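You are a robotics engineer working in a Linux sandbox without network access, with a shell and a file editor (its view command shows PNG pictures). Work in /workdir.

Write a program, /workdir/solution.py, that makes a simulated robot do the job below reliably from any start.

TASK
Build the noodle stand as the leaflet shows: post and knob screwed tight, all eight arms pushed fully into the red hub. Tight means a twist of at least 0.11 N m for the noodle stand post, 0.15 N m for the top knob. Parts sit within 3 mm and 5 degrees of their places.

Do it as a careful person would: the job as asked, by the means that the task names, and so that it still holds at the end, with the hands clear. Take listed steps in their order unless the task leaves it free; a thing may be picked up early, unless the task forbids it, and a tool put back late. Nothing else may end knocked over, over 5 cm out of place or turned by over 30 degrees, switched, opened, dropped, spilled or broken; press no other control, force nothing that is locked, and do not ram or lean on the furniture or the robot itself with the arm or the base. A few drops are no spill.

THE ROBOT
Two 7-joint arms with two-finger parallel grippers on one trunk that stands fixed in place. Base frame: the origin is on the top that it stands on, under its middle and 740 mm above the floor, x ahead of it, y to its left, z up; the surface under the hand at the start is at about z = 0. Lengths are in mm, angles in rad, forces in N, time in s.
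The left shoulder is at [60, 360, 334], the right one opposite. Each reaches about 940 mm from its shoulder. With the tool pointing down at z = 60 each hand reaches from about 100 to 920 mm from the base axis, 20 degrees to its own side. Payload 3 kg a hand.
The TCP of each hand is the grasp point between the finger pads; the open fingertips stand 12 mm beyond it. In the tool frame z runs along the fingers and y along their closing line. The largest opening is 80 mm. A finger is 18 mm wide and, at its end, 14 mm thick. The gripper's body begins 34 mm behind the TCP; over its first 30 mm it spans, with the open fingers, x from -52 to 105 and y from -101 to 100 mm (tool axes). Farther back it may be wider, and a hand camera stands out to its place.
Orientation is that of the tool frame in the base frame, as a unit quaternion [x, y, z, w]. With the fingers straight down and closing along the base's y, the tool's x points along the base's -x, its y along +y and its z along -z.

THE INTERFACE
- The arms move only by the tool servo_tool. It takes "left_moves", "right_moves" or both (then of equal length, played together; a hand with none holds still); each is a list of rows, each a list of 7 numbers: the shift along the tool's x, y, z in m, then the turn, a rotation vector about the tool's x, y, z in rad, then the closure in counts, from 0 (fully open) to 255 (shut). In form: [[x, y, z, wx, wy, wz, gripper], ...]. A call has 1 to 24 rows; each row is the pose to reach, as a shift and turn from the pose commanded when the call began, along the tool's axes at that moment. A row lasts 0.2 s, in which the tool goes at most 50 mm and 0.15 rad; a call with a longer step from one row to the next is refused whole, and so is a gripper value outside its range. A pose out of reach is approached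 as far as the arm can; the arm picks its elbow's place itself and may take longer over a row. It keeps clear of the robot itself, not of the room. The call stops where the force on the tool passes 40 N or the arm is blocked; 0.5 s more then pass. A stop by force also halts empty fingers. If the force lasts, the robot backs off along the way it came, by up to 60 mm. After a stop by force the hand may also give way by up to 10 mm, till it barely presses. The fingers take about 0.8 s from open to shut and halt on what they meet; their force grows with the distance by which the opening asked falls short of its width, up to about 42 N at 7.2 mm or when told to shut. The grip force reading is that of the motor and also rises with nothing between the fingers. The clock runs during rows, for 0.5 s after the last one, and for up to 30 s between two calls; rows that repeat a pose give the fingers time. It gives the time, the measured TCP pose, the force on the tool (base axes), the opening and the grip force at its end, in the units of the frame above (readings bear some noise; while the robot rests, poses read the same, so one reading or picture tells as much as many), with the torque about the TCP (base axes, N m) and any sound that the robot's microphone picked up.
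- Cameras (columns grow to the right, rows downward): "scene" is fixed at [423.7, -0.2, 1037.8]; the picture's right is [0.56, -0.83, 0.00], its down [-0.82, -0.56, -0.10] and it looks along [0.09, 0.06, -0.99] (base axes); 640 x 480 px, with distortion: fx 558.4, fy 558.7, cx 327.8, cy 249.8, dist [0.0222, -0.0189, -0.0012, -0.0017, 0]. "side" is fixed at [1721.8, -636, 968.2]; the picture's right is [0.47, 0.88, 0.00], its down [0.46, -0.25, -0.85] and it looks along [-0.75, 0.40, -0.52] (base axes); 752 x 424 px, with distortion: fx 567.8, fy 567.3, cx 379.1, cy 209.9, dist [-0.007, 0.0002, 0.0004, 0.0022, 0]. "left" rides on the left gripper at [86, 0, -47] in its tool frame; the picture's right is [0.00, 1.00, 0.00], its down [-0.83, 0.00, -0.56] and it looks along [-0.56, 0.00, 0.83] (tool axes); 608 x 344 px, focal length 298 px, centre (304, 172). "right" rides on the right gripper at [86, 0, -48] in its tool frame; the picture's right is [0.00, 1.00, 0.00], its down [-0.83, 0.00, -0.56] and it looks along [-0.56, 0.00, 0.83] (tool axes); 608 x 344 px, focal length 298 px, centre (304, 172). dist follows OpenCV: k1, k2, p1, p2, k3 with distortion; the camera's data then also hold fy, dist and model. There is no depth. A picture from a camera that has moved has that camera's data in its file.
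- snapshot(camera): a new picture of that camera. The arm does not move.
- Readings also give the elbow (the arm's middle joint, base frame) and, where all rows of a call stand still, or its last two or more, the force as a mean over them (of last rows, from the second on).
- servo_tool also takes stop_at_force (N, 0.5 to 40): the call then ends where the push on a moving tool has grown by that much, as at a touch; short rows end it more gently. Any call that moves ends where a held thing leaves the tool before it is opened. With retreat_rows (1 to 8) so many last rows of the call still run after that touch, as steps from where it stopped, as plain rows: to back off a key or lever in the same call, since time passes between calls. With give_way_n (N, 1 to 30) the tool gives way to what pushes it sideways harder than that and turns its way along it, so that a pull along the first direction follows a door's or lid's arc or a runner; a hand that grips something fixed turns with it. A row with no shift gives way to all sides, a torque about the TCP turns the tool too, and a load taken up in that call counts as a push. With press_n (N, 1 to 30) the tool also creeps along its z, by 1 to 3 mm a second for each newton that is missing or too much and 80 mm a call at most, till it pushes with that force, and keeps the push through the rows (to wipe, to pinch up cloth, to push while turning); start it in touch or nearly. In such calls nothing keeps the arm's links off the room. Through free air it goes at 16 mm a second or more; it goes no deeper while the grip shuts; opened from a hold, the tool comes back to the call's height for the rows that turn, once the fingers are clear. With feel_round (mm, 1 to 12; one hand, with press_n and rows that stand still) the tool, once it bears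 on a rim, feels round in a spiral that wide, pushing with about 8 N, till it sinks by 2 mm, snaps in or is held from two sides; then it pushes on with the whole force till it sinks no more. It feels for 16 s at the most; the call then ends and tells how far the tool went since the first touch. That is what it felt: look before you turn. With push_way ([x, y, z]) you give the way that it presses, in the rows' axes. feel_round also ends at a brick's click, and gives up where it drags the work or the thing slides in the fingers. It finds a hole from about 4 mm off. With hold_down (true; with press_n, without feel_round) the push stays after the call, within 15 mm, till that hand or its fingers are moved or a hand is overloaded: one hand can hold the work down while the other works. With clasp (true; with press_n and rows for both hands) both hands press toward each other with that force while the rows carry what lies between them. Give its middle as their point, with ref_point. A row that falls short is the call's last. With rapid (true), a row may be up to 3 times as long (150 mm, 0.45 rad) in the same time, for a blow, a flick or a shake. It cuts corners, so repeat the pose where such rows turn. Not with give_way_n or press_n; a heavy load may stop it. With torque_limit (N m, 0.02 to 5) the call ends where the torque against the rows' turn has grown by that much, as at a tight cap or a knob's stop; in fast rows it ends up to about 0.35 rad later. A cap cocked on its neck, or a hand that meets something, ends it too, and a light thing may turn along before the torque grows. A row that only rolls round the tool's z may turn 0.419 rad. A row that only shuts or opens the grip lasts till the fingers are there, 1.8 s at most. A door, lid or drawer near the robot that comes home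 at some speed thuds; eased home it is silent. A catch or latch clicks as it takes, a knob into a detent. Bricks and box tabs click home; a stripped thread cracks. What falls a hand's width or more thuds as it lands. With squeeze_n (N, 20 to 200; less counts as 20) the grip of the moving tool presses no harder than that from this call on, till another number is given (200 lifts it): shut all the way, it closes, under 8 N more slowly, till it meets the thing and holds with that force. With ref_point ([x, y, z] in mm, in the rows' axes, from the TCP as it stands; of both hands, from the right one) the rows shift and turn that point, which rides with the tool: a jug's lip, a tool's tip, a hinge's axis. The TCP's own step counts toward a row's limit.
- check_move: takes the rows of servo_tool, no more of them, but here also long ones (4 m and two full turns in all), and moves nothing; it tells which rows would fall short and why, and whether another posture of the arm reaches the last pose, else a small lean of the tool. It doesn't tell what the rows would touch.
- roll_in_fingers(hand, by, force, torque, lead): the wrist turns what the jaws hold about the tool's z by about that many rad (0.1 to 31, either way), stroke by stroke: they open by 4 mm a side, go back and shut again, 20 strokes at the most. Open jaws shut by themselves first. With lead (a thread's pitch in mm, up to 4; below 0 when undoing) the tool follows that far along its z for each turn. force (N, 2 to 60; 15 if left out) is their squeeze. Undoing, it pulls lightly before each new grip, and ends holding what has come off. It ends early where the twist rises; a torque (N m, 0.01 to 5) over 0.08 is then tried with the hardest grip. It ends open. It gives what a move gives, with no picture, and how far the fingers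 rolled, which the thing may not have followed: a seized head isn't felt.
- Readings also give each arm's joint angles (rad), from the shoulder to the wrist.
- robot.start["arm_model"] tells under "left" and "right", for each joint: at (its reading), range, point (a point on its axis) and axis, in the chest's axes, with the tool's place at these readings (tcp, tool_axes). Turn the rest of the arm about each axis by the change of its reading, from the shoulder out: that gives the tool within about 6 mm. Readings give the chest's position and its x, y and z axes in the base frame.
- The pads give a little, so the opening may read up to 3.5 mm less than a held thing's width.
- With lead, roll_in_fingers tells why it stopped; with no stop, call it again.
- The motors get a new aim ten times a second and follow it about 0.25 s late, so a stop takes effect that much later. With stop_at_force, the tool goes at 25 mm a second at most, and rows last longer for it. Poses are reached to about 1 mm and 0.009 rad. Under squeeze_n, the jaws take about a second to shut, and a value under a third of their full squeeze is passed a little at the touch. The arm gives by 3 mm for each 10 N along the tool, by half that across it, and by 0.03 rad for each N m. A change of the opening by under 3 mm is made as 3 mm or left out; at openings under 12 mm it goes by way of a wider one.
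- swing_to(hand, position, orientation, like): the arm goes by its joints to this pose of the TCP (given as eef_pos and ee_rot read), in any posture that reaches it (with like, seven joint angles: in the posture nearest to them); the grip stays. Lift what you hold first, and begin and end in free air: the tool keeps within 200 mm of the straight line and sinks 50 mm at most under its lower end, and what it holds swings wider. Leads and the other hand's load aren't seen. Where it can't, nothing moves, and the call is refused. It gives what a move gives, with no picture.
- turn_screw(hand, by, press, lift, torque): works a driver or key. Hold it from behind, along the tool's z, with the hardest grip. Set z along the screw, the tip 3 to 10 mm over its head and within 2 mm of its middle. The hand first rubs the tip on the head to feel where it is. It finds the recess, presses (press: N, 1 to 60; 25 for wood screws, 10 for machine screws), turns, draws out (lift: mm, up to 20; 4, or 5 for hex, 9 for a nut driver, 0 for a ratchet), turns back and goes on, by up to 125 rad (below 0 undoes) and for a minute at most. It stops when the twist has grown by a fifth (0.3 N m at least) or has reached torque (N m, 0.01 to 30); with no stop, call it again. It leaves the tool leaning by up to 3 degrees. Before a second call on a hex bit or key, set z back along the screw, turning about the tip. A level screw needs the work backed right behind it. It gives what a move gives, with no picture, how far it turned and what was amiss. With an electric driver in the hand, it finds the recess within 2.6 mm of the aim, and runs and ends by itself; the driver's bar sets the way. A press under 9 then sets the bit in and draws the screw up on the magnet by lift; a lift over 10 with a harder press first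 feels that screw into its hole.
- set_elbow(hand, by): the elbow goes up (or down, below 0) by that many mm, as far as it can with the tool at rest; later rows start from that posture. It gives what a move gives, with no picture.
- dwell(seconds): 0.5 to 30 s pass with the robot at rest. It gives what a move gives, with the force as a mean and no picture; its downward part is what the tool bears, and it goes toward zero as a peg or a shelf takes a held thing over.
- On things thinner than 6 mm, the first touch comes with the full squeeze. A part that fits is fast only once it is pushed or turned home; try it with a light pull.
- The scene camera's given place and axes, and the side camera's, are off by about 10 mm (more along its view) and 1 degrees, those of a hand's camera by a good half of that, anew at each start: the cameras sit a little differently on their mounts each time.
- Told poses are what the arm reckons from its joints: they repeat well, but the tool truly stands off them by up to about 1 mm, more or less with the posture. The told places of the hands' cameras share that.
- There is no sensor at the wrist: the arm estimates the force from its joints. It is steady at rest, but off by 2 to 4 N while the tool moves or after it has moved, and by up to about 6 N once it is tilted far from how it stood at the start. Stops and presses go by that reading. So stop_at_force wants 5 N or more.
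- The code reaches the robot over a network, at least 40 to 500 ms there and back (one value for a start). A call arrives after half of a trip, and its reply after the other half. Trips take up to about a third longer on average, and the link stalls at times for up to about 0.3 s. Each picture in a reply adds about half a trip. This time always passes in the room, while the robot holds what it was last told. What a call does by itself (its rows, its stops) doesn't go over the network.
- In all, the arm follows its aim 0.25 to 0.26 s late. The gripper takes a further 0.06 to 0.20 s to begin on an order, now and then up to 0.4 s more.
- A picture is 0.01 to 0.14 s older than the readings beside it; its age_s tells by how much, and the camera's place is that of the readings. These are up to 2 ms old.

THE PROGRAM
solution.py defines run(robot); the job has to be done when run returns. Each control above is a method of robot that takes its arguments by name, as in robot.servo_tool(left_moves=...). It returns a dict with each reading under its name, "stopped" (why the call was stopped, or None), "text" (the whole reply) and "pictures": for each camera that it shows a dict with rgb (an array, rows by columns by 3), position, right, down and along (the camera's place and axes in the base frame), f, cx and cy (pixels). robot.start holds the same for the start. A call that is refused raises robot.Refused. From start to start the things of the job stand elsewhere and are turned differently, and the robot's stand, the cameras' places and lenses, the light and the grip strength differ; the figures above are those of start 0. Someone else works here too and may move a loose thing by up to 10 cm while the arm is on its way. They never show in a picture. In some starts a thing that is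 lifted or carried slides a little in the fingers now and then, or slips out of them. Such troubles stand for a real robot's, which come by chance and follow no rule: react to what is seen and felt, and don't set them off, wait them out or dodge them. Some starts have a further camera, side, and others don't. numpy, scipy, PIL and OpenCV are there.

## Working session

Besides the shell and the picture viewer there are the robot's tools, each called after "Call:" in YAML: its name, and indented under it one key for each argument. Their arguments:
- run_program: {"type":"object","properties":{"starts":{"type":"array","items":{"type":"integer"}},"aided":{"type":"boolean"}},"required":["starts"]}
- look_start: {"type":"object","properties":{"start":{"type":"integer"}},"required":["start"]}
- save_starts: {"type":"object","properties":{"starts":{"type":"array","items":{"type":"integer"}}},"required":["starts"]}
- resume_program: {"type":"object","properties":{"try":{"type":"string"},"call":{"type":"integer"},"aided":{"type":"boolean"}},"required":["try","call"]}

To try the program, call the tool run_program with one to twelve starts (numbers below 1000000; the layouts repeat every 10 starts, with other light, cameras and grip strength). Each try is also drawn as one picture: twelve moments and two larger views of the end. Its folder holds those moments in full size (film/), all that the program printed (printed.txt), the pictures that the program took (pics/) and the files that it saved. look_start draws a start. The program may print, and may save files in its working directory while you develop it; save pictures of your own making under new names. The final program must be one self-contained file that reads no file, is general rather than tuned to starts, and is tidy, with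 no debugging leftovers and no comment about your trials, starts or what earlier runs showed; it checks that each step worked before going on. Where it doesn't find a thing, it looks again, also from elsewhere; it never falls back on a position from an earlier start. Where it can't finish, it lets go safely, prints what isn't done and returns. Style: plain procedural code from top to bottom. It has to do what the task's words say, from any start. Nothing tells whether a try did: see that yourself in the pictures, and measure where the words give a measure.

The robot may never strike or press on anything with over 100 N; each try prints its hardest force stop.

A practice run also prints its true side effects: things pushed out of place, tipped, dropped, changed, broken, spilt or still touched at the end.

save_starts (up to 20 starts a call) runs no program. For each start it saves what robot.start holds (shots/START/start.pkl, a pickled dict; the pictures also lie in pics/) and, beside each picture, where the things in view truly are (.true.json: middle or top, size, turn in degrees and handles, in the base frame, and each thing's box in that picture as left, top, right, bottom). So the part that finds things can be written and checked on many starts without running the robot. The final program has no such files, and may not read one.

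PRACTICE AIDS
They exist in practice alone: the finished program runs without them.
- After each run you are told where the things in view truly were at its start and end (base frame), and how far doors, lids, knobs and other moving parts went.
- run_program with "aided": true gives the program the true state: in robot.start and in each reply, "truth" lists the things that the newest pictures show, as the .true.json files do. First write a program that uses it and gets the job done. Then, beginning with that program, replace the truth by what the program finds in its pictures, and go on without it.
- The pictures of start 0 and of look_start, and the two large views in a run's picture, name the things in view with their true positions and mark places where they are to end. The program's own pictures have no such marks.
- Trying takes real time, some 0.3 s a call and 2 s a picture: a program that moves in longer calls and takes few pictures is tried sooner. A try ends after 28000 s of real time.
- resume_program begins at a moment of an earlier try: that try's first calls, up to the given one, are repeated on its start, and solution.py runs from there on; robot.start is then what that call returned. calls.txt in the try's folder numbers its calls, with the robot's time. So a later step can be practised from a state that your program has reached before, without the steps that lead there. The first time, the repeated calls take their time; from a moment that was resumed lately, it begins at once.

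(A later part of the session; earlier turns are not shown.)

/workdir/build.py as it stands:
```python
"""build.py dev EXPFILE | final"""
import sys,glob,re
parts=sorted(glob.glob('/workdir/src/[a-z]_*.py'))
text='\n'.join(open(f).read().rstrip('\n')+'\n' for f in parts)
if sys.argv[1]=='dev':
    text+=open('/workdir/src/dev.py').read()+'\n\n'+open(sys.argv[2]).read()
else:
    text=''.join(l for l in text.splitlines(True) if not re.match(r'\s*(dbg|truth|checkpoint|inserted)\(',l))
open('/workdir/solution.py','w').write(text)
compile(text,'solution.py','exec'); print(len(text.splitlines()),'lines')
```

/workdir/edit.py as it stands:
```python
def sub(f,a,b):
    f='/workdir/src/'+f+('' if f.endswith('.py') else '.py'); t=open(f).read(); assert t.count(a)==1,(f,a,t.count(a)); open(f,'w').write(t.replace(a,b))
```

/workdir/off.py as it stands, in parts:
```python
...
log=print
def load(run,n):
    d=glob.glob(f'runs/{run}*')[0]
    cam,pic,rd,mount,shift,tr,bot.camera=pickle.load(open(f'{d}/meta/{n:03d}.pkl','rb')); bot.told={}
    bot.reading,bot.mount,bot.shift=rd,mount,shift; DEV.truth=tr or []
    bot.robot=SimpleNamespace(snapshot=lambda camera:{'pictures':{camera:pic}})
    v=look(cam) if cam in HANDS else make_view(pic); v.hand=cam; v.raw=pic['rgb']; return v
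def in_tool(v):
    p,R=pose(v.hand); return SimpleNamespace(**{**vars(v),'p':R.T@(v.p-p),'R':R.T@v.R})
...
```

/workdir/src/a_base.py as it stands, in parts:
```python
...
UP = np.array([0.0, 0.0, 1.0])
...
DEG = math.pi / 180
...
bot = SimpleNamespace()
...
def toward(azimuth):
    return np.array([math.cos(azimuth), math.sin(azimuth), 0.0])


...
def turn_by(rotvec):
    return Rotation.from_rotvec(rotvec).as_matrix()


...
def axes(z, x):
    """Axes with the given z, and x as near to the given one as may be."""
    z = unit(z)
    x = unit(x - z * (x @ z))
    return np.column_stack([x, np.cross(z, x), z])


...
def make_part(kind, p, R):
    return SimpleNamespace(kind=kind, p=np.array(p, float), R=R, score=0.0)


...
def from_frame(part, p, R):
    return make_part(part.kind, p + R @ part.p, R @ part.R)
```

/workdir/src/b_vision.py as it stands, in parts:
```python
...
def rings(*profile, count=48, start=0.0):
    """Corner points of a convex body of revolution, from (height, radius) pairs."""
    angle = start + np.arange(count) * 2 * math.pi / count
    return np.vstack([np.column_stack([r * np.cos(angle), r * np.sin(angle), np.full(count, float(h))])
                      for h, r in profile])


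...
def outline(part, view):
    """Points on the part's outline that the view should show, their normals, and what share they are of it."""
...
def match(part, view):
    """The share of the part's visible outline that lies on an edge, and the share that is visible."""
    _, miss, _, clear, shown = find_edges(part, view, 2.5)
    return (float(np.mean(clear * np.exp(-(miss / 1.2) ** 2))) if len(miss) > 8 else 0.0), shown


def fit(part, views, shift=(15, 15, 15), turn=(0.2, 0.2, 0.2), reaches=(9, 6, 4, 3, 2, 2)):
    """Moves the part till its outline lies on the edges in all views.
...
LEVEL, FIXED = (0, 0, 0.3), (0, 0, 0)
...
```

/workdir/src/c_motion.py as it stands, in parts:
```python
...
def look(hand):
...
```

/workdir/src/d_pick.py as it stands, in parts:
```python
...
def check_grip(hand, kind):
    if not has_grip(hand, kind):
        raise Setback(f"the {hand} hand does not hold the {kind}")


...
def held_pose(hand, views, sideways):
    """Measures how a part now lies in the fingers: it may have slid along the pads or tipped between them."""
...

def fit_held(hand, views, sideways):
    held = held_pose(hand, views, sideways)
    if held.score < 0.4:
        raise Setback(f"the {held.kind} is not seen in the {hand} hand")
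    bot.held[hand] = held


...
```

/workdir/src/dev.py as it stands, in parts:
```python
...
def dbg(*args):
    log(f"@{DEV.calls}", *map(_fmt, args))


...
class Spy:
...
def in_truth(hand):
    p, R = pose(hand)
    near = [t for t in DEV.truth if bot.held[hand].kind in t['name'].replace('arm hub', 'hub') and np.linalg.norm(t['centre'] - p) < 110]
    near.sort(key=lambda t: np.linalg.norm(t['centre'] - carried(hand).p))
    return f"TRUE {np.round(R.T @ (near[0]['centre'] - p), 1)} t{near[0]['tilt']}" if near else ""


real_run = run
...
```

```bash
cd /workdir && rm -rf src_bak6 && cp -r src src_bak6 && python3 - <<'E'
from edit import sub
sub('b_vision','rings((-3, 11), (0, 14.5), (2, 16), (10, 16), (13, 15.2), (19, 8.5))','rings((-3, 11), (1, 16), (12.6, 16), (18.7, 8))')
E
cat edit.py; cat > t23.py <<'E'
from off import *
import json
from PIL import Image
st=pickle.load(open('runs/063_start9078/state_4.pkl','rb'))[0]
def loadpic(n,width=30.4):
    j=json.load(open(f'runs/062_start9078/pics/{n}_left.json')); j['rgb']=np.array(Image.open(f'runs/062_start9078/pics/{n}_left.png').convert('RGB'))
    bot.camera,bot.mount,bot.shift,bot.told=st['camera'],st['mount'],st['shift'],{}
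    bot.reading={'left_gripper_width':width}; bot.closure={'left':255}
    bot.robot=SimpleNamespace(snapshot=lambda camera:{'pictures':{camera:j}})
    v=look('left'); v.hand='left'; v.raw=j['rgb']; return v
if __name__=='__main__':
  ims=[]
  for n in (229,234,240,246):
    v=in_tool(loadpic(n))
    g=make_part('knob',(0,0,7),axes(-UP,toward(0)))
    for slide,tip in ((0,0),(-6,0),(-12,0),(6,0),(0,8),(0,-8),(0,13),(0,-13)):
        guess=from_frame(g,np.array([slide,0,0.]),turn_by((0,tip*DEG,0)))
        a=fit(guess,[v],(4,1,4),(0.02,0.1,0.02),(14,10,7,5,3,2,2))
        b=fit(guess,[v],(8,1,4),(0.02,0.03,0.02),(14,10,7,5,3,2,2))
        print(n,slide,tip,a.p.round(1),'%.1f %.2f'%(a.R[0,2]/DEG,a.score),'|',b.p.round(1),'%.1f %.2f'%(b.R[0,2]/DEG,b.score))
E
python3 t23.py
```

```text
def sub(f,a,b):
    f='/workdir/src/'+f+('' if f.endswith('.py') else '.py'); t=open(f).read(); assert t.count(a)==1,(f,a,t.count(a)); open(f,'w').write(t.replace(a,b))
229 0 0 [ 0.5 -0.1  5.8] 4.6 0.80 | [-0.8 -0.1  6.4] 0.5 0.75
229 -6 0 [-0.7 -0.1  6.9] 3.6 0.76 | [-1.1 -0.1  6.6] 0.2 0.78
229 -12 0 [-3.  -0.2  8.2] -1.7 0.69 | [-1.3 -0.1  6.7] -0.1 0.75
229 6 0 [ 1.8 -0.   4.9] 6.1 0.79 | [-0.7 -0.1  6.3] 0.9 0.76
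229 0 8 [ 0.1 -0.1  6. ] 3.1 0.78 | [-2.7 -0.2  7.2] -7.5 0.65
229 0 -8 [ 1.2 -0.   5.6] 6.7 0.79 | [ 1.8 -0.   5.1] 7.4 0.78
229 0 13 [-0.2 -0.1  6.2] 2.3 0.79 | [-3.6 -0.1  7.8] -12.4 0.56
229 0 -13 [ 1.2 -0.1  5.6] 7.0 0.78 | [ 3.1 -0.1  4.8] 11.9 0.67
234 0 0 [-1.6 -0.2  6.9] 0.9 0.15 | [-2.4 -0.3  7.9] 0.1 0.14
234 -6 0 [-9.1 -1.   4.9] 4.3 0.74 | [-10.6  -1.    5.6] 0.5 0.65
234 -12 0 [-10.5  -1.    6. ] 3.4 0.71 | [-11.2  -1.    6.2] 0.4 0.64
234 6 0 [2.3 0.3 3.9] -0.9 0.12 | [1.1 0.2 6. ] -0.0 0.05
234 0 8 [-0.5 -0.   7.6] -6.7 0.12 | [-2.2 -0.3  9.2] -7.8 0.13
234 0 -8 [-2.4 -0.5  3.6] 23.0 0.56 | [-8.  -1.1  4.5] 7.7 0.71
234 0 13 [1.1 0.2 7.6] -14.0 0.11 | [-1.  -0.1  9.2] -12.9 0.11
234 0 -13 [-2.6 -0.6  3.9] 23.6 0.59 | [-6.6 -1.1  4.4] 12.8 0.68
240 0 0 [-6.9 -0.8  3.1] 4.1 0.73 | [-9.  -0.7  4.6] 0.6 0.68
240 -6 0 [-8.3 -0.8  4.2] 3.4 0.74 | [-9.2 -0.8  4.6] 0.3 0.68
240 -12 0 [-9.6 -0.8  5.2] 2.3 0.70 | [-9.9 -0.8  5.2] 0.4 0.69
240 6 0 [-4.9 -0.9  1.6] 5.4 0.65 | [-8.3 -1.   7.2] 0.2 0.28
240 0 8 [-7.3 -0.8  3.3] 3.0 0.73 | [-11.2  -0.8   6.1] -7.2 0.52
240 0 -8 [-6.3 -0.9  2.8] 5.8 0.72 | [-6.9 -1.   3.5] 7.3 0.65
240 0 13 [-8.  -0.7  3.5] -0.5 0.63 | [-12.2  -0.9   6.6] -12.5 0.50
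240 0 -13 [-5.9 -1.   2.8] 8.4 0.64 | [-5.5 -1.1  3.2] 12.2 0.56
246 0 0 [-6.5 -0.9  3.3] 7.0 0.73 | [-10.7  -0.8   6.1] 1.0 0.66
246 -6 0 [-8.4 -0.9  4.8] 6.1 0.76 | [-11.1  -0.9   6.3] 0.8 0.64
246 -12 0 [-10.5  -0.9   6.4] 5.2 0.70 | [-11.6  -0.9   6.7] 0.6 0.65
246 6 0 [-4.3 -0.9  1.6] 8.0 0.66 | [-9.8 -1.   6.7] 1.2 0.43
246 0 8 [-6.8 -0.8  3.3] 5.4 0.69 | [-12.6  -1.    6.9] -7.4 0.54
246 0 -8 [-6.3 -1.   3.3] 8.3 0.74 | [-8.1 -1.   4.7] 7.8 0.74
246 0 13 [-7.3 -0.8  3.6] 4.8 0.67 | [-10.9  -1.1  10.2] -12.6 0.29
246 0 -13 [-5.9 -1.2  3. ] 9.3 0.73 | [-6.  -1.3  3.5] 11.7 0.66
```

```bash
cd /workdir && python3 - <<'E'
from edit import sub
sub('d_pick','''def held_pose(hand, views, sideways):
    """Measures how a part now lies in the fingers: it may have slid along the pads or tipped between them."""
    held, best = bot.held[hand], None
    check_grip(hand, held.kind)
    for tip in (0, 4, -4, 8, -8, 13, -13):
        guess = from_frame(held, np.zeros(3), turn_by((0, tip * DEG, 0)))
        seen = fit(guess, views, (4, sideways, 4), (0.02, 0.1, 0.02), (14, 10, 7, 5, 3, 2, 2))
''','''def held_pose(hand, views, sideways):
    """Measures how a part now lies in the fingers: it may have slid along the pads or tipped between them.

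    The fingers hide so much of the knob that a slide would pass for a tip; being short, it hardly tips.
    """
    held, best = bot.held[hand], None
    check_grip(hand, held.kind)
    slides = [] if held.kind == "arm" else [(slide, 0) for slide in (-6, 6, -11, 11)]
    tips = [] if held.kind == "knob" else [(0, tip) for tip in (4, -4, 8, -8, 13, -13)]
    shift, turn = (8 if held.kind == "knob" else 4, sideways, 4), (0.02, 0.1 if tips else 0.03, 0.02)
    for slide, tip in [(0, 0)] + slides + tips:
        guess = from_frame(held, np.array([slide, 0, 0]), turn_by((0, tip * DEG, 0)))
        seen = fit(guess, views, shift, turn, (14, 10, 7, 5, 3, 2, 2))
''')
E
cat > t24.py <<'E'
from off import *
import off,re,sys
off.dbg=lambda *a:None
off.check_grip=lambda *a:None
off.in_truth=lambda *a:None
kind=sys.argv[1]
res={}
for f in sorted(glob.glob('runs/04[578]*/log.txt')+glob.glob('runs/063*/log.txt')):
    run=f.split('/')[1]
    for l in open(f):
        m=re.match(r'@(\d+) held <('+kind+r') (\[[^\]]*\]) z(\[[^\]]*\]) s[\d.]+> -> <\w+ (\[[^\]]*\]) z(\[[^\]]*\]) s([\d.]+)> TRUE \[([^\]]*)\] t(\d+)',l)
        if not m: continue
        try: v=load(run,int(m[1]))
        except Exception as e: continue
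        g=make_part(kind,eval(m[3]),axes(np.array(eval(m[4])),toward(0)))
        if kind=='post' and g.p[2]<40: continue
        t=np.array(m[8].split(),float); vt=in_tool(v)
        if kind=='post': t+=(0,0,20)
        if np.linalg.norm(t-g.p)>20: continue
        for d in ((0,0,0),(-10,0,0),(10,0,0),(0,0,-6),(5,0,-5),(-5,0,-5)):
            bot.held={v.hand:make_part(kind,g.p+d,g.R)}
            a=held_pose(v.hand,[vt],1)
            res.setdefault(d,[]).append([*(a.p-t),(a.R[0,2]-g.R[0,2])/DEG,a.score])
for d,r in res.items():
    r=np.array(r); print(d,len(r),'mean',r.mean(0).round(2),'sd',r.std(0).round(2),'bad',(np.abs(r[:,0])>2.5).sum(),'min score',r[:,4].min().round(2))
E
for k in knob hub post; do python3 t24.py $k; done
```

```text
(0, 0, 0) 49 mean [-0.02 -0.14 -0.68 -0.44  0.88] sd [0.72 0.48 0.96 0.67 0.08] bad 0 min score 0.69
(-10, 0, 0) 49 mean [-0.63 -0.14 -0.13 -0.52  0.87] sd [0.96 0.47 1.23 0.7  0.08] bad 3 min score 0.68
(10, 0, 0) 49 mean [ 0.43 -0.13 -1.03 -0.35  0.87] sd [0.94 0.48 0.95 0.64 0.08] bad 1 min score 0.68
(0, 0, -6) 49 mean [ 1.64 -0.16 -2.24 -0.32  0.87] sd [1.55 0.47 1.25 0.67 0.07] bad 11 min score 0.73
(5, 0, -5) 49 mean [ 1.67 -0.15 -2.23 -0.29  0.87] sd [1.6  0.5  1.24 0.66 0.08] bad 12 min score 0.68
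(-5, 0, -5) 49 mean [ 0.96 -0.14 -1.62 -0.39  0.88] sd [1.04 0.48 0.95 0.65 0.08] bad 5 min score 0.66
(0, 0, 0) 44 mean [ 0.4  -0.27 -0.54 -0.03  0.98] sd [0.53 0.51 0.45 0.35 0.01] bad 0 min score 0.95
(-10, 0, 0) 44 mean [ 0.25 -0.27 -0.32 -0.24  0.98] sd [0.53 0.51 0.43 0.35 0.01] bad 0 min score 0.95
(10, 0, 0) 44 mean [ 0.65 -0.27 -0.9   0.3   0.98] sd [0.55 0.51 0.54 0.45 0.02] bad 0 min score 0.87
(0, 0, -6) 44 mean [ 0.8  -0.27 -1.14  0.58  0.97] sd [0.55 0.51 0.6  0.37 0.02] bad 0 min score 0.86
(5, 0, -5) 44 mean [ 1.06 -0.27 -1.51  0.9   0.96] sd [0.56 0.51 0.63 0.42 0.01] bad 1 min score 0.92
(-5, 0, -5) 44 mean [ 0.75 -0.27 -1.07  0.52  0.98] sd [0.51 0.51 0.53 0.37 0.01] bad 0 min score 0.94
(0, 0, 0) 29 mean [ 0.03 -0.15 -1.59 -0.1   0.56] sd [0.75 0.43 2.07 0.25 0.04] bad 0 min score 0.5
(-10, 0, 0) 29 mean [-0.04 -0.15 -2.54 -0.34  0.56] sd [0.75 0.43 2.66 0.54 0.05] bad 0 min score 0.49
(10, 0, 0) 29 mean [-0.43 -0.15  3.32  0.74  0.56] sd [0.94 0.44 5.31 0.68 0.04] bad 0 min score 0.5
(0, 0, -6) 29 mean [ 0.57 -0.14 -5.77 -0.77  0.58] sd [0.87 0.44 3.72 0.52 0.05] bad 1 min score 0.5
(5, 0, -5) 29 mean [ 0.36 -0.14 -3.54 -0.36  0.57] sd [0.8  0.43 2.82 0.41 0.06] bad 0 min score 0.5
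(-5, 0, -5) 29 mean [ 0.37 -0.15 -4.97 -0.69  0.57] sd [0.87 0.44 3.59 0.55 0.06] bad 0 min score 0.48<string>:53: RuntimeWarning: invalid value encountered in divide
```

```bash
cd /workdir && sed -i 's/slides = \[\] if held.kind == "arm" else/slides = [] if held.kind != "knob" else/; s/(8 if held.kind == "knob" else 4, sideways, 4)/(8 if held.kind == "knob" else 4, sideways, 8 if held.kind == "knob" else 4)/' src/d_pick.py && for k in knob hub post; do python3 t24.py $k 2>/dev/null; done
```

```text
(0, 0, 0) 49 mean [ 0.11 -0.14 -0.8  -0.43  0.88] sd [0.83 0.48 0.99 0.66 0.07] bad 0 min score 0.69
(-10, 0, 0) 49 mean [-0.73 -0.13 -0.05 -0.5   0.87] sd [1.21 0.47 1.43 0.7  0.08] bad 5 min score 0.69
(10, 0, 0) 49 mean [ 0.86 -0.14 -1.41 -0.35  0.87] sd [1.34 0.49 1.06 0.63 0.08] bad 6 min score 0.69
(0, 0, -6) 49 mean [ 0.72 -0.15 -1.36 -0.43  0.88] sd [1.11 0.49 0.98 0.66 0.07] bad 5 min score 0.71
(5, 0, -5) 49 mean [ 1.08 -0.15 -1.67 -0.37  0.88] sd [1.42 0.49 1.15 0.65 0.08] bad 8 min score 0.69
(-5, 0, -5) 49 mean [ 0.11 -0.14 -0.83 -0.45  0.88] sd [1.02 0.47 1.15 0.67 0.07] bad 1 min score 0.73
(0, 0, 0) 44 mean [ 0.4  -0.27 -0.54 -0.03  0.98] sd [0.53 0.51 0.45 0.35 0.01] bad 0 min score 0.95
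(-10, 0, 0) 44 mean [-10.51  -0.07  -1.98   1.22   0.18] sd [ 4.09  0.88  2.63 11.35  0.25] bad 40 min score 0.04
(10, 0, 0) 44 mean [ 2.15 -0.29 -1.03 -2.42  0.78] sd [2.63 0.97 3.38 6.13 0.29] bad 12 min score 0.12
(0, 0, -6) 44 mean [ 0.8  -0.27 -1.14  0.58  0.97] sd [0.55 0.51 0.6  0.37 0.02] bad 0 min score 0.86
(5, 0, -5) 44 mean [ 1.06 -0.27 -1.51  0.9   0.96] sd [0.56 0.51 0.63 0.42 0.01] bad 1 min score 0.92
(-5, 0, -5) 44 mean [-6.15 -0.21 -5.99 -4.15  0.17] sd [1.94 1.38 4.16 9.99 0.21] bad 42 min score 0.04
(0, 0, 0) 29 mean [ 0.03 -0.15 -1.59 -0.1   0.56] sd [0.75 0.43 2.07 0.25 0.04] bad 0 min score 0.5
(-10, 0, 0) 29 mean [-0.05 -0.15 -2.54 -0.35  0.56] sd [0.75 0.43 2.66 0.54 0.05] bad 0 min score 0.49
(10, 0, 0) 29 mean [-0.74 -0.14  6.22  1.23  0.54] sd [1.02 0.43 4.71 0.43 0.03] bad 0 min score 0.5
(0, 0, -6) 29 mean [ 0.61 -0.15 -6.24 -0.86  0.58] sd [0.83 0.44 3.55 0.49 0.06] bad 1 min score 0.5
(5, 0, -5) 29 mean [ 0.36 -0.14 -3.32 -0.31  0.57] sd [0.84 0.43 2.99 0.4  0.05] bad 0 min score 0.5
(-5, 0, -5) 29 mean [ 0.42 -0.15 -5.49 -0.8   0.57] sd [0.82 0.43 3.41 0.58 0.06] bad 0 min score 0.48
```

```bash
cd /workdir && python3 - <<'E'
import re
f='/workdir/src/d_pick.py'; t=open(f).read()
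i=t.index('def held_pose('); j=t.index('def fit_held(')
t=t[:i]+'''def held_pose(hand, views, sideways):
    """Measures how a part now lies in the fingers: it may have slid along the pads or tipped between them.

    The fingers hide so much of the knob that a slide would pass for a tip; being short, it hardly tips.
    """
    held, best = bot.held[hand], None
    check_grip(hand, held.kind)
    slides = [((x, 0, z), 0) for x, z in ((0, 0), (-6, 0), (6, 0), (0, 6), (-11, 0), (11, 0), (-6, 6), (6, 6), (0, -6))]
    tips = [((0, 0, 0), tip) for tip in (4, -4, 8, -8, 13, -13) if held.kind != "knob"]
    for slide, tip in slides[:1] + tips + slides[1:]:
        guess = from_frame(held, np.array(slide), turn_by((0, tip * DEG, 0)))
        seen = fit(guess, views, (4, sideways, 4), (0.02, 0.1 if tips else 0.03, 0.02), (14, 10, 7, 5, 3, 2, 2))
        if held.kind == "knob":
            seen = fit(seen, views, (6, sideways, 6), FIXED, (3, 2, 2))
        best = seen if best is None or seen.score > best.score + (0.03 if tip else 0.1) else best
        if best.score > 0.7:
            break
    dbg("held", held, "->", best, in_truth(hand))
    return best


'''+t[j:]
open(f,'w').write(t)
E
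sed -i "s/axes(np.array(eval(m\[4\])),toward(0)))/axes(np.array(eval(m[4])),toward(0) if kind!='arm' else UP))/; s/if np.linalg.norm(t-g.p)>20: continue/if np.linalg.norm(t-g.p)>20 or (kind=='arm' and (len(res.get((0,0,0),[]))>60 or np.linalg.norm(vt.p-CAMERA_IN_TOOL)>20)): continue/" t24.py
for k in knob hub post arm; do (python3 t24.py $k 2>/dev/null > /tmp/o_$k) & done; wait; tail -n 7 /tmp/o_{knob,hub,post,arm}
```

```text
==> /tmp/o_knob <==
(0, 0, 0) 49 mean [ 0.09 -0.15 -0.76 -0.44  0.88] sd [0.84 0.49 1.   0.68 0.07] bad 0 min score 0.71
(-10, 0, 0) 49 mean [-0.81 -0.14  0.03 -0.64  0.87] sd [1.43 0.48 1.62 0.77 0.08] bad 6 min score 0.65
(10, 0, 0) 49 mean [ 1.19 -0.15 -1.72 -0.23  0.87] sd [1.62 0.5  1.24 0.73 0.08] bad 11 min score 0.67
(0, 0, -6) 49 mean [ 0.81 -0.15 -1.42 -0.32  0.88] sd [1.11 0.49 0.99 0.68 0.07] bad 5 min score 0.71
(5, 0, -5) 49 mean [ 1.34 -0.16 -1.89 -0.22  0.87] sd [1.49 0.5  1.16 0.71 0.07] bad 10 min score 0.73
(-5, 0, -5) 49 mean [ 0.06 -0.14 -0.78 -0.49  0.88] sd [0.93 0.49 1.05 0.68 0.08] bad 1 min score 0.67

==> /tmp/o_hub <==
(0, 0, 0) 44 mean [ 0.4  -0.27 -0.54 -0.03  0.98] sd [0.53 0.51 0.45 0.35 0.01] bad 0 min score 0.95
(-10, 0, 0) 44 mean [ 0.2  -0.27 -0.23 -0.34  0.98] sd [0.54 0.51 0.52 0.45 0.01] bad 0 min score 0.94
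(10, 0, 0) 44 mean [ 0.72 -0.27 -0.98  0.29  0.97] sd [0.55 0.51 0.58 0.6  0.02] bad 0 min score 0.87
(0, 0, -6) 44 mean [ 0.8  -0.27 -1.14  0.58  0.97] sd [0.55 0.51 0.6  0.37 0.02] bad 0 min score 0.86
(5, 0, -5) 44 mean [ 1.06 -0.27 -1.51  0.9   0.96] sd [0.56 0.51 0.63 0.42 0.01] bad 1 min score 0.92
(-5, 0, -5) 44 mean [ 0.75 -0.27 -1.06  0.52  0.98] sd [0.51 0.51 0.52 0.37 0.01] bad 0 min score 0.94

==> /tmp/o_post <==
(0, 0, 0) 29 mean [ 0.03 -0.15 -1.59 -0.1   0.56] sd [0.75 0.43 2.07 0.25 0.04] bad 0 min score 0.5
(-10, 0, 0) 29 mean [-0.05 -0.15 -2.54 -0.35  0.56] sd [0.75 0.43 2.66 0.54 0.05] bad 0 min score 0.49
(10, 0, 0) 29 mean [-0.74 -0.14  6.22  1.23  0.54] sd [1.02 0.43 4.71 0.43 0.03] bad 0 min score 0.5
(0, 0, -6) 29 mean [ 0.61 -0.15 -6.24 -0.86  0.58] sd [0.83 0.44 3.55 0.49 0.06] bad 1 min score 0.5
(5, 0, -5) 29 mean [ 0.36 -0.14 -3.32 -0.31  0.57] sd [0.84 0.43 2.99 0.4  0.05] bad 0 min score 0.5
(-5, 0, -5) 29 mean [ 0.42 -0.15 -5.49 -0.8   0.57] sd [0.82 0.43 3.41 0.58 0.06] bad 0 min score 0.48

==> /tmp/o_arm <==
(0, 0, 0) 61 mean [-0.66  0.16  2.19  0.41  0.36] sd [3.91 1.52 4.72 0.88 0.34] bad 27 min score 0.03
(-10, 0, 0) 61 mean [-8.82  0.11  1.46  0.55  0.39] sd [5.6  1.36 5.13 0.85 0.31] bad 49 min score 0.05
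(10, 0, 0) 61 mean [8.02 0.17 3.29 0.65 0.34] sd [4.95 1.67 4.66 0.95 0.33] bad 48 min score 0.05
(0, 0, -6) 61 mean [-1.84  0.19 -3.33  0.45  0.38] sd [5.43 1.38 4.22 0.79 0.33] bad 32 min score 0.06
(5, 0, -5) 61 mean [ 3.4   0.24 -1.68  0.53  0.35] sd [4.78 1.53 4.85 0.81 0.34] bad 41 min score 0.04
(-5, 0, -5) 61 mean [-5.66  0.14 -2.41  0.62  0.39] sd [5.35 1.31 4.83 0.88 0.32] bad 39 min score 0.06
```

```bash
cd /workdir && cat > t25.py <<'E'
from off import *
import off,re,sys
kind='knob'
for f in sorted(glob.glob('runs/04[78]*/log.txt')+glob.glob('runs/063*/log.txt')):
    run=f.split('/')[1]
    for l in open(f):
        m=re.match(r'@(\d+) held <('+kind+r') (\[[^\]]*\]) z(\[[^\]]*\]) s[\d.]+> -> <\w+ (\[[^\]]*\]) z(\[[^\]]*\]) s([\d.]+)> TRUE \[([^\]]*)\] t(\d+)',l)
        if not m: continue
        try: v=load(run,int(m[1]))
        except Exception as e: continue
        g=make_part(kind,eval(m[3]),axes(np.array(eval(m[4])),toward(0)))
        t=np.array(m[8].split(),float); vt=in_tool(v)
        a=fit(make_part(kind,g.p+(5,0,-5),g.R),[vt],(4,1,4),(0.02,0.03,0.02),(14,10,7,5,3,2,2))
        if abs(a.p[0]-t[0])<2.2: continue
        out=[]
        for k in range(5):
            out.append('%.1f,%.1f s%.2f'%(a.p[0]-t[0],a.p[2]-t[2],a.score)); a=fit(a,[vt],(8,1,8),FIXED,(3,2,2))
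        print(run,m[1],'tilt %.0f'%(g.R[0,2]/DEG),len(outline(a,vt)[0]),' | '.join(out))
E
python3 t25.py
```

```text
047_start32 492 tilt 2 54 2.9,-2.9 s0.92 | 2.1,-2.1 s0.94 | 2.1,-2.0 s0.94 | 2.1,-2.0 s0.94 | 2.1,-2.0 s0.94
047_start40 163 tilt 29 44 4.5,-3.7 s0.80 | 1.4,-1.2 s0.85 | 0.1,-0.1 s0.88 | -1.2,0.8 s0.87 | -1.9,1.4 s0.88
047_start40 167 tilt 29 42 4.1,-3.8 s0.86 | 2.2,-2.2 s0.89 | 1.1,-1.4 s0.89 | 0.2,-0.6 s0.89 | -0.3,-0.2 s0.90
047_start41 183 tilt 25 38 4.2,-3.1 s0.84 | 2.8,-1.7 s0.87 | 1.6,-0.6 s0.88 | 0.7,0.2 s0.89 | 0.2,0.6 s0.86
047_start41 187 tilt 26 37 5.1,-4.6 s0.85 | 4.0,-3.6 s0.86 | 3.0,-2.6 s0.89 | 2.5,-2.3 s0.85 | 2.2,-1.9 s0.87
047_start43 199 tilt 0 60 2.6,-2.9 s0.84 | 1.8,-2.0 s0.84 | 1.7,-1.9 s0.86 | 1.7,-1.9 s0.85 | 1.7,-1.9 s0.85
047_start44 342 tilt -0 62 2.2,-2.5 s0.82 | 1.1,-1.4 s0.87 | 0.9,-1.2 s0.88 | 0.8,-1.1 s0.88 | 0.7,-1.0 s0.88
048_start48 173 tilt 3 56 3.1,-3.6 s0.80 | 1.9,-2.5 s0.83 | 1.8,-2.4 s0.82 | 1.8,-2.4 s0.82 | 1.8,-2.4 s0.82
048_start49 179 tilt 3 57 2.6,-3.9 s0.77 | 1.7,-2.9 s0.77 | 1.5,-2.8 s0.81 | 1.5,-2.7 s0.79 | 1.5,-2.7 s0.79
048_start50 169 tilt 28 39 3.8,-4.0 s0.74 | 2.3,-2.7 s0.76 | 0.7,-1.3 s0.74 | 0.2,-0.8 s0.76 | -0.0,-0.6 s0.75
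048_start50 173 tilt 28 40 4.4,-4.3 s0.77 | 3.2,-3.2 s0.78 | 2.1,-2.2 s0.80 | 1.6,-1.8 s0.82 | 1.3,-1.5 s0.79
048_start51 167 tilt 26 48 4.0,-2.4 s0.87 | 2.1,-0.8 s0.90 | 1.0,-0.0 s0.91 | 0.8,0.2 s0.92 | 0.8,0.2 s0.92
048_start51 171 tilt 26 49 4.4,-3.8 s0.84 | 2.6,-2.3 s0.87 | 2.5,-2.3 s0.87 | 2.5,-2.2 s0.87 | 2.5,-2.3 s0.87
063_start4073 225 tilt 3 57 2.4,-4.0 s0.79 | 1.5,-3.0 s0.83 | 1.3,-2.9 s0.81 | 1.3,-2.8 s0.81 | 1.2,-2.8 s0.81
063_start9078 169 tilt -0 60 2.5,-3.0 s0.77 | 1.5,-2.0 s0.77 | 1.4,-1.9 s0.77 | 1.5,-1.9 s0.77 | 1.4,-1.9 s0.77
063_start9078 173 tilt 4 59 2.6,-3.8 s0.77 | 1.3,-2.5 s0.82 | 1.2,-2.3 s0.82 | 1.2,-2.3 s0.82 | 1.2,-2.3 s0.82
```

```bash
cd /workdir && python3 - <<'E'
f='/workdir/src/d_pick.py'; t=open(f).read()
i=t.index('def held_pose('); j=t.index('def fit_held(')
t=t[:i]+'''def held_pose(hand, views, sideways):
    """Measures how a part now lies in the fingers: it may have tipped between them or slid along the pads.

    The fingers hide so much of the knob that a slide would pass for a tip; being short, it hardly tips.
    """
    held, best = bot.held[hand], None
    check_grip(hand, held.kind)
    tips, give, turn = ((0,), 8, 0.03) if held.kind == "knob" else ((0, 4, -4, 8, -8, 13, -13), 4, 0.1)
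    slides = [reach * np.array([math.cos(a), 0, math.sin(a)]) for reach in (5, 10) for a in np.arange(8) * 45 * DEG]
    for tip, slide in [(tip, np.zeros(3)) for tip in tips] + [(0, slide) for slide in slides]:
        guess = from_frame(held, slide, turn_by((0, tip * DEG, 0)))
        seen = fit(guess, views, (give, sideways, give), (0.02, turn, 0.02), (14, 10, 7, 5, 3, 2, 2))
        best = seen if best is None or seen.score > best.score + (0.03 if tip else 0.1) else best
        if best.score > 0.7:
            break
    dbg("held", held, "->", best, in_truth(hand))
    return best


'''+t[j:]
open(f,'w').write(t)
E
sed -i "s/or np.linalg.norm(vt.p-CAMERA_IN_TOOL)>20))/or opening(v.hand)>14))/; s/(-5,0,-5)):/(-5,0,-5),(-7,0,-7),(0,0,-10),(0,0,6)):/" t24.py
for k in knob hub post arm; do (python3 t24.py $k 2>/dev/null > /tmp/o_$k) & done; wait; tail -n 9 /tmp/o_{knob,hub,post,arm}; cat exp/full.py
```

```text
==> /tmp/o_knob <==
(0, 0, 0) 49 mean [ 0.11 -0.14 -0.8  -0.43  0.88] sd [0.83 0.48 0.99 0.66 0.07] bad 0 min score 0.69
(-10, 0, 0) 49 mean [-0.79 -0.13  0.   -0.5   0.87] sd [1.33 0.47 1.52 0.7  0.08] bad 5 min score 0.66
(10, 0, 0) 49 mean [ 0.89 -0.14 -1.44 -0.33  0.87] sd [1.36 0.49 1.06 0.62 0.08] bad 6 min score 0.69
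(0, 0, -6) 49 mean [ 0.71 -0.15 -1.35 -0.43  0.88] sd [1.11 0.49 0.98 0.66 0.07] bad 5 min score 0.67
(5, 0, -5) 49 mean [ 1.08 -0.15 -1.67 -0.37  0.88] sd [1.42 0.49 1.15 0.65 0.08] bad 8 min score 0.69
(-5, 0, -5) 49 mean [ 0.09 -0.13 -0.81 -0.45  0.88] sd [1.03 0.47 1.17 0.67 0.08] bad 1 min score 0.66
(-7, 0, -7) 49 mean [ 0.38 -0.13 -1.08 -0.42  0.88] sd [0.95 0.48 1.07 0.65 0.07] bad 1 min score 0.67
(0, 0, -10) 49 mean [ 1.24 -0.14 -1.87 -0.39  0.87] sd [1.45 0.48 1.21 0.6  0.07] bad 9 min score 0.72
(0, 0, 6) 49 mean [-0.69 -0.13 -0.01 -0.37  0.86] sd [1.27 0.47 1.54 0.64 0.09] bad 4 min score 0.68

==> /tmp/o_hub <==
(0, 0, 0) 44 mean [ 0.4  -0.27 -0.54 -0.03  0.98] sd [0.53 0.51 0.45 0.35 0.01] bad 0 min score 0.95
(-10, 0, 0) 44 mean [ 0.17 -0.27 -0.19 -0.38  0.98] sd [0.54 0.51 0.51 0.44 0.01] bad 0 min score 0.94
(10, 0, 0) 44 mean [ 0.73 -0.27 -1.    0.31  0.97] sd [0.55 0.51 0.58 0.59 0.02] bad 0 min score 0.87
(0, 0, -6) 44 mean [ 0.8  -0.27 -1.14  0.58  0.97] sd [0.55 0.51 0.6  0.37 0.02] bad 0 min score 0.86
(5, 0, -5) 44 mean [ 1.06 -0.27 -1.51  0.9   0.96] sd [0.56 0.51 0.63 0.42 0.01] bad 1 min score 0.92
(-5, 0, -5) 44 mean [ 0.7  -0.27 -0.99  0.45  0.98] sd [0.51 0.51 0.51 0.36 0.01] bad 0 min score 0.95
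(-7, 0, -7) 44 mean [ 0.78 -0.28 -1.12  0.59  0.97] sd [0.61 0.5  0.63 0.55 0.04] bad 1 min score 0.75
(0, 0, -10) 44 mean [ 2.41 -0.27 -3.46  2.74  0.89] sd [0.92 0.52 0.95 0.92 0.04] bad 21 min score 0.8
(0, 0, 6) 44 mean [ 0.08 -0.27 -0.04 -0.57  0.98] sd [0.56 0.51 0.42 0.38 0.01] bad 0 min score 0.95

==> /tmp/o_post <==
(0, 0, 0) 29 mean [ 0.03 -0.15 -1.59 -0.1   0.56] sd [0.75 0.43 2.07 0.25 0.04] bad 0 min score 0.5
(-10, 0, 0) 29 mean [-0.05 -0.15 -2.54 -0.35  0.56] sd [0.75 0.43 2.66 0.54 0.05] bad 0 min score 0.49
(10, 0, 0) 29 mean [-0.74 -0.14  6.22  1.23  0.54] sd [1.02 0.43 4.71 0.43 0.03] bad 0 min score 0.5
(0, 0, -6) 29 mean [ 0.61 -0.15 -6.24 -0.86  0.58] sd [0.83 0.44 3.55 0.49 0.06] bad 1 min score 0.5
(5, 0, -5) 29 mean [ 0.36 -0.14 -3.32 -0.31  0.57] sd [0.84 0.43 2.99 0.4  0.05] bad 0 min score 0.5
(-5, 0, -5) 29 mean [ 0.42 -0.15 -5.49 -0.8   0.57] sd [0.82 0.43 3.41 0.58 0.06] bad 0 min score 0.48
(-7, 0, -7) 29 mean [ 0.61 -0.15 -7.53 -1.16  0.57] sd [0.81 0.44 2.78 0.39 0.06] bad 1 min score 0.48
(0, 0, -10) 29 mean [ 0.91 -0.15 -9.39 -1.43  0.58] sd [0.72 0.44 2.29 0.3  0.05] bad 0 min score 0.47
(0, 0, 6) 29 mean [-0.99 -0.14  6.2   1.1   0.56] sd [0.87 0.44 4.15 0.49 0.04] bad 0 min score 0.51

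==> /tmp/o_arm <==
(0, 0, 0) 61 mean [0.24 0.17 0.07 0.01 0.82] sd [1.1  0.6  1.31 0.08 0.15] bad 1 min score 0.32
(-10, 0, 0) 61 mean [-4.23  0.16 -1.9   0.03  0.81] sd [4.98 0.61 2.3  0.16 0.15] bad 25 min score 0.32
(10, 0, 0) 61 mean [4.97 0.15 2.82 0.16 0.79] sd [4.43 0.65 3.06 0.4  0.15] bad 29 min score 0.37
(0, 0, -6) 61 mean [-0.14  0.18 -3.01  0.05  0.82] sd [0.93 0.6  2.79 0.07 0.15] bad 1 min score 0.32
(5, 0, -5) 61 mean [ 2.05  0.17 -1.75  0.03  0.82] sd [2.08 0.59 2.53 0.06 0.16] bad 25 min score 0.4
(-5, 0, -5) 61 mean [-2.17  0.17 -3.7   0.09  0.82] sd [2.9  0.6  3.44 0.14 0.15] bad 24 min score 0.31
(-7, 0, -7) 61 mean [-2.97  0.19 -6.69  0.32  0.8 ] sd [4.01 0.6  5.13 0.32 0.15] bad 24 min score 0.29
(0, 0, -10) 61 mean [-0.26  0.2  -5.6   0.2   0.81] sd [1.11 0.59 4.42 0.18 0.15] bad 1 min score 0.32
(0, 0, 6) 61 mean [0.73 0.11 2.35 0.1  0.8 ] sd [1.63 0.6  3.18 0.39 0.15] bad 4 min score 0.38
def run(robot):
    real_run(Spy(robot))
```

```bash
cd /workdir && python3 - <<'E'
from edit import sub
sub('d_pick','''    tips, give, turn = ((0,), 8, 0.03) if held.kind == "knob" else ((0, 4, -4, 8, -8, 13, -13), 4, 0.1)
''','''    tips, turn = ((0,), 0.03) if held.kind == "knob" else ((0, 4, -4, 8, -8, 13, -13), 0.1)
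    give = 8 if held.kind in ("hub", "knob") else 4
''')
E
cat > exp/slide.py <<'E'
real_fetch = fetch
RNG = []
def fetch(kind):
    fresh = not any(bot.held.values())
    hand = real_fetch(kind)
    if fresh:
        a = RNG[0].uniform(math.pi - 0.3, 2 * math.pi + 0.3)
        d = 10 * np.array([math.cos(a), 0, 0.7 * math.sin(a)])
        bot.held[hand].p = bot.held[hand].p + d
        dbg("INJECT", kind, d)
    return hand

def run(robot):
    RNG.append(np.random.default_rng(int(abs(robot.start["left_eef_pos"][0]) * 10)))
    real_run(Spy(robot))
E
python3 t24.py hub 2>/dev/null; python3 build.py dev exp/slide.py
```

```text
(0, 0, 0) 44 mean [ 0.4  -0.27 -0.53 -0.03  0.98] sd [0.52 0.51 0.46 0.36 0.01] bad 0 min score 0.95
(-10, 0, 0) 44 mean [ 0.32 -0.27 -0.41 -0.17  0.98] sd [0.52 0.51 0.47 0.41 0.01] bad 0 min score 0.95
(10, 0, 0) 44 mean [ 0.32 -0.28 -0.38 -0.38  0.97] sd [0.61 0.5  0.7  0.92 0.05] bad 0 min score 0.75
(0, 0, -6) 44 mean [ 0.48 -0.27 -0.67  0.12  0.98] sd [0.52 0.51 0.47 0.36 0.01] bad 0 min score 0.95
(5, 0, -5) 44 mean [ 0.52 -0.27 -0.71  0.16  0.98] sd [0.52 0.51 0.47 0.36 0.01] bad 0 min score 0.95
(-5, 0, -5) 44 mean [ 0.47 -0.27 -0.64  0.09  0.98] sd [0.51 0.51 0.48 0.36 0.01] bad 0 min score 0.96
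(-7, 0, -7) 44 mean [ 0.58 -0.28 -0.81  0.16  0.97] sd [0.6  0.51 0.79 0.41 0.04] bad 1 min score 0.76
(0, 0, -10) 44 mean [ 1.1  -0.28 -1.59  1.08  0.96] sd [0.79 0.51 0.83 0.79 0.04] bad 3 min score 0.83
(0, 0, 6) 44 mean [ 0.31 -0.27 -0.39 -0.19  0.98] sd [0.53 0.51 0.44 0.38 0.01] bad 0 min score 0.95
1692 lines
```

Call:
run_program:
  starts: [100,103,105,107]
  aided: true

```text
start 100: the program ran to its end; ended at 1423 s after 949 calls; force stops 0; side effects: none; picture: runs/066_start100/film.png
truly, at the start (base frame, mm): noodle stand foot middle [434.0, -7.0, 20.0], turned 112.0 degrees; arm hub middle [242.0, 79.0, 22.0], turned 135.0 degrees; drying arm middle [695.0, -112.0, 23.0], turned 48.0 degrees; drying arm middle [666.0, -143.0, 23.0], turned 48.0 degrees; drying arm middle [638.0, -174.0, 23.0], turned 48.0 degrees; drying arm middle [610.0, -205.0, 23.0], turned 48.0 degrees; drying arm middle [332.0, 263.0, 23.0], turned -135.0 degrees; drying arm middle [302.0, 233.0, 23.0], turned -135.0 degrees; drying arm middle [273.0, 204.0, 23.0], turned -135.0 degrees; drying arm middle [243.0, 174.0, 23.0], turned -135.0 degrees; noodle stand post middle [575.0, -256.0, 30.0], turned 48.0 degrees; top knob middle [166.0, 183.0, 28.0], turned -173.0 degrees; left noodle board middle [626.0, -193.0, 13.0], turned 138.0 degrees; right noodle board middle [254.0, 191.0, 11.0], turned 135.0 degrees; noodle stand leaflet middle [234.0, -226.0, 133.0], turned 123.0 degrees
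truly, at the end (base frame, mm): noodle stand foot middle [435.0, -5.0, 20.0], turned -77.0 degrees; arm hub middle [434.0, -5.0, 199.0], turned 46.0 degrees; drying arm middle [503.0, -71.0, 196.0], turned 35.0 degrees; drying arm middle [368.0, -73.0, 196.0], turned -55.0 degrees; drying arm middle [365.0, 61.0, 196.0], turned -144.0 degrees; drying arm middle [500.0, 64.0, 196.0], turned 126.0 degrees; drying arm middle [530.0, -3.0, 196.0], turned -78.0 degrees; drying arm middle [436.0, -100.0, 196.0], turned -168.0 degrees; drying arm middle [339.0, -6.0, 196.0], turned 102.0 degrees; drying arm middle [432.0, 91.0, 196.0], turned 12.0 degrees; noodle stand post middle [435.0, -5.0, 126.0], turned 40.0 degrees; top knob middle [435.0, -5.0, 231.0], turned 96.0 degrees; small yellow t-shirt middle [528.0, -574.0, 38.0], its own corners (two of the hem, then the upper outer ends) [[519.0, -566.0, 27.0], [523.0, -589.0, 5.0], [585.0, -548.0, 5.0], [499.0, -661.0, 7.0]], the middle of its top edge [566.0, -622.0, 5.0], 18% lying open; ironing basket middle [536.0, -577.0, 23.0], turned -135.0 degrees
setback: the views of the foot do not agree
setback: the arm is not seen in the right hand
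setback: the arm is not seen in the right hand
setback: the arm is not seen in the right hand
setback: the arm is not seen in the right hand
the stand is built

start 103: the program ran to its end; ended at 1046 s after 750 calls; force stops 0; side effects: none; picture: runs/066_start103/film.png
truly, at the start (base frame, mm): noodle stand foot middle [475.0, -120.0, 20.0], turned 82.0 degrees; arm hub middle [427.0, 85.0, 22.0], turned 90.0 degrees; drying arm middle [609.0, -372.0, 23.0], turned 2.0 degrees; drying arm middle [567.0, -374.0, 23.0], turned 2.0 degrees; drying arm middle [525.0, -375.0, 23.0], turned 2.0 degrees; drying arm middle [483.0, -376.0, 23.0], turned 2.0 degrees; drying arm middle [621.0, 151.0, 23.0], turned 180.0 degrees; drying arm middle [579.0, 151.0, 23.0], turned 180.0 degrees; drying arm middle [537.0, 151.0, 23.0], turned 180.0 degrees; drying arm middle [495.0, 151.0, 23.0], turned 180.0 degrees; noodle stand post middle [422.0, -387.0, 30.0], turned 2.0 degrees; top knob middle [409.0, 176.0, 28.0], turned 72.0 degrees; left noodle board middle [503.0, -380.0, 13.0], turned 92.0 degrees; right noodle board middle [515.0, 155.0, 11.0], turned 90.0 degrees; noodle stand leaflet middle [186.0, -11.0, 133.0], turned 84.0 degrees
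truly, at the end (base frame, mm): noodle stand foot middle [473.0, -120.0, 20.0], turned 22.0 degrees; arm hub middle [473.0, -121.0, 199.0], turned 123.0 degrees; drying arm middle [565.0, -143.0, 196.0], turned 66.0 degrees; drying arm middle [452.0, -214.0, 196.0], turned -23.0 degrees; drying arm middle [379.0, -100.0, 196.0], turned -113.0 degrees; drying arm middle [493.0, -27.0, 196.0], turned 157.0 degrees; drying arm middle [553.0, -69.0, 196.0], turned 133.0 degrees; drying arm middle [524.0, -201.0, 196.0], turned 43.0 degrees; drying arm middle [393.0, -172.0, 196.0], turned -46.0 degrees; drying arm middle [420.0, -41.0, 196.0], turned -136.0 degrees; noodle stand post middle [473.0, -120.0, 126.0], turned 161.0 degrees; top knob middle [473.0, -120.0, 231.0], turned -145.0 degrees; left noodle board middle [501.0, -380.0, 13.0], turned 92.0 degrees; small yellow t-shirt middle [167.0, -580.0, 38.0], its own corners (two of the hem, then the upper outer ends) [[166.0, -568.0, 27.0], [153.0, -586.0, 5.0], [226.0, -602.0, 5.0], [85.0, -620.0, 7.0]], the middle of its top edge [160.0, -641.0, 5.0], 18% lying open; ironing basket middle [170.0, -587.0, 23.0], turned 180.0 degrees
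the stand is built

start 105: the program ran to its end; ended at 992 s after 746 calls; force stops 0; side effects: none; picture: runs/066_start105/film.png
truly, at the start (base frame, mm): noodle stand foot middle [508.0, -111.0, 20.0], turned 106.0 degrees; arm hub middle [346.0, 123.0, 22.0], turned 93.0 degrees; drying arm middle [571.0, -371.0, 23.0], turned 0.0 degrees; drying arm middle [529.0, -371.0, 23.0], turned 0.0 degrees; drying arm middle [487.0, -371.0, 23.0], turned 0.0 degrees; drying arm middle [445.0, -371.0, 23.0], turned 0.0 degrees; drying arm middle [571.0, 151.0, 23.0], turned 180.0 degrees; drying arm middle [529.0, 151.0, 23.0], turned 180.0 degrees; drying arm middle [487.0, 151.0, 23.0], turned 180.0 degrees; drying arm middle [445.0, 151.0, 23.0], turned 180.0 degrees; noodle stand post middle [384.0, -380.0, 30.0], turned 0.0 degrees; top knob middle [389.0, 232.0, 28.0], turned -155.0 degrees; left noodle board middle [465.0, -375.0, 13.0], turned 90.0 degrees; right noodle board middle [465.0, 155.0, 11.0], turned 90.0 degrees; noodle stand leaflet middle [174.0, -30.0, 133.0], turned 86.0 degrees
truly, at the end (base frame, mm): noodle stand foot middle [508.0, -111.0, 20.0], turned 34.0 degrees; arm hub middle [508.0, -111.0, 199.0], turned 124.0 degrees; drying arm middle [490.0, -205.0, 196.0], turned -22.0 degrees; drying arm middle [414.0, -93.0, 196.0], turned -112.0 degrees; drying arm middle [526.0, -18.0, 196.0], turned 158.0 degrees; drying arm middle [601.0, -130.0, 196.0], turned 68.0 degrees; drying arm middle [561.0, -191.0, 196.0], turned 44.0 degrees; drying arm middle [429.0, -164.0, 196.0], turned -45.0 degrees; drying arm middle [455.0, -32.0, 196.0], turned -135.0 degrees; drying arm middle [587.0, -58.0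, 196.0], turned 135.0 degrees; noodle stand post middle [508.0, -111.0, 126.0], turned 151.0 degrees; top knob middle [508.0, -111.0, 231.0], turned -8.0 degrees; left noodle board middle [467.0, -375.0, 13.0], turned 90.0 degrees; small yellow t-shirt middle [117.0, -580.0, 38.0], its own corners (two of the hem, then the upper outer ends) [[116.0, -568.0, 27.0], [103.0, -586.0, 5.0], [176.0, -602.0, 5.0], [35.0, -620.0, 7.0]], the middle of its top edge [110.0, -641.0, 5.0], 18% lying open; ironing basket middle [120.0, -587.0, 23.0], turned 180.0 degrees
the stand is built

start 107: the program ran to its end; ended at 1111 s after 750 calls; force stops 0; side effects: none; picture: runs/066_start107/film.png
truly, at the start (base frame, mm): noodle stand foot middle [523.0, -104.0, 20.0], turned -173.0 degrees; arm hub middle [390.0, 76.0, 22.0], turned -111.0 degrees; drying arm middle [626.0, -380.0, 23.0], turned -3.0 degrees; drying arm middle [584.0, -378.0, 23.0], turned -3.0 degrees; drying arm middle [542.0, -376.0, 23.0], turned -3.0 degrees; drying arm middle [500.0, -375.0, 23.0], turned -3.0 degrees; drying arm middle [618.0, 152.0, 23.0], turned 179.0 degrees; drying arm middle [576.0, 153.0, 23.0], turned 179.0 degrees; drying arm middle [534.0, 154.0, 23.0], turned 179.0 degrees; drying arm middle [492.0, 155.0, 23.0], turned 179.0 degrees; noodle stand post middle [439.0, -381.0, 30.0], turned -3.0 degrees; top knob middle [430.0, 238.0, 28.0], turned 9.0 degrees; right noodle board middle [513.0, 158.0, 11.0], turned 89.0 degrees; left noodle board middle [520.0, -380.0, 13.0], turned 87.0 degrees; noodle stand leaflet middle [203.0, -37.0, 133.0], turned 91.0 degrees
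truly, at the end (base frame, mm): noodle stand foot middle [521.0, -106.0, 20.0], turned 176.0 degrees; arm hub middle [522.0, -106.0, 199.0], turned -7.0 degrees; drying arm middle [616.0, -118.0, 196.0], turned 72.0 degrees; drying arm middle [509.0, -200.0, 196.0], turned -18.0 degrees; drying arm middle [427.0, -93.0, 196.0], turned -108.0 degrees; drying arm middle [535.0, -11.0, 196.0], turned 161.0 degrees; drying arm middle [597.0, -47.0, 196.0], turned 139.0 degrees; drying arm middle [580.0, -181.0, 196.0], turned 49.0 degrees; drying arm middle [463.0, -31.0, 196.0], turned -131.0 degrees; drying arm middle [447.0, -165.0, 196.0], turned -41.0 degrees; noodle stand post middle [521.0, -106.0, 126.0], turned -147.0 degrees; top knob middle [521.0, -106.0, 231.0], turned -143.0 degrees; left noodle board middle [519.0, -380.0, 13.0], turned 87.0 degrees; small yellow t-shirt middle [167.0, -579.0, 38.0], its own corners (two of the hem, then the upper outer ends) [[167.0, -568.0, 27.0], [153.0, -586.0, 5.0], [226.0, -602.0, 5.0], [85.0, -620.0, 7.0]], the middle of its top edge [160.0, -641.0, 5.0], 18% lying open; ironing basket middle [170.0, -587.0, 23.0], turned -180.0 degrees
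the stand is built
```

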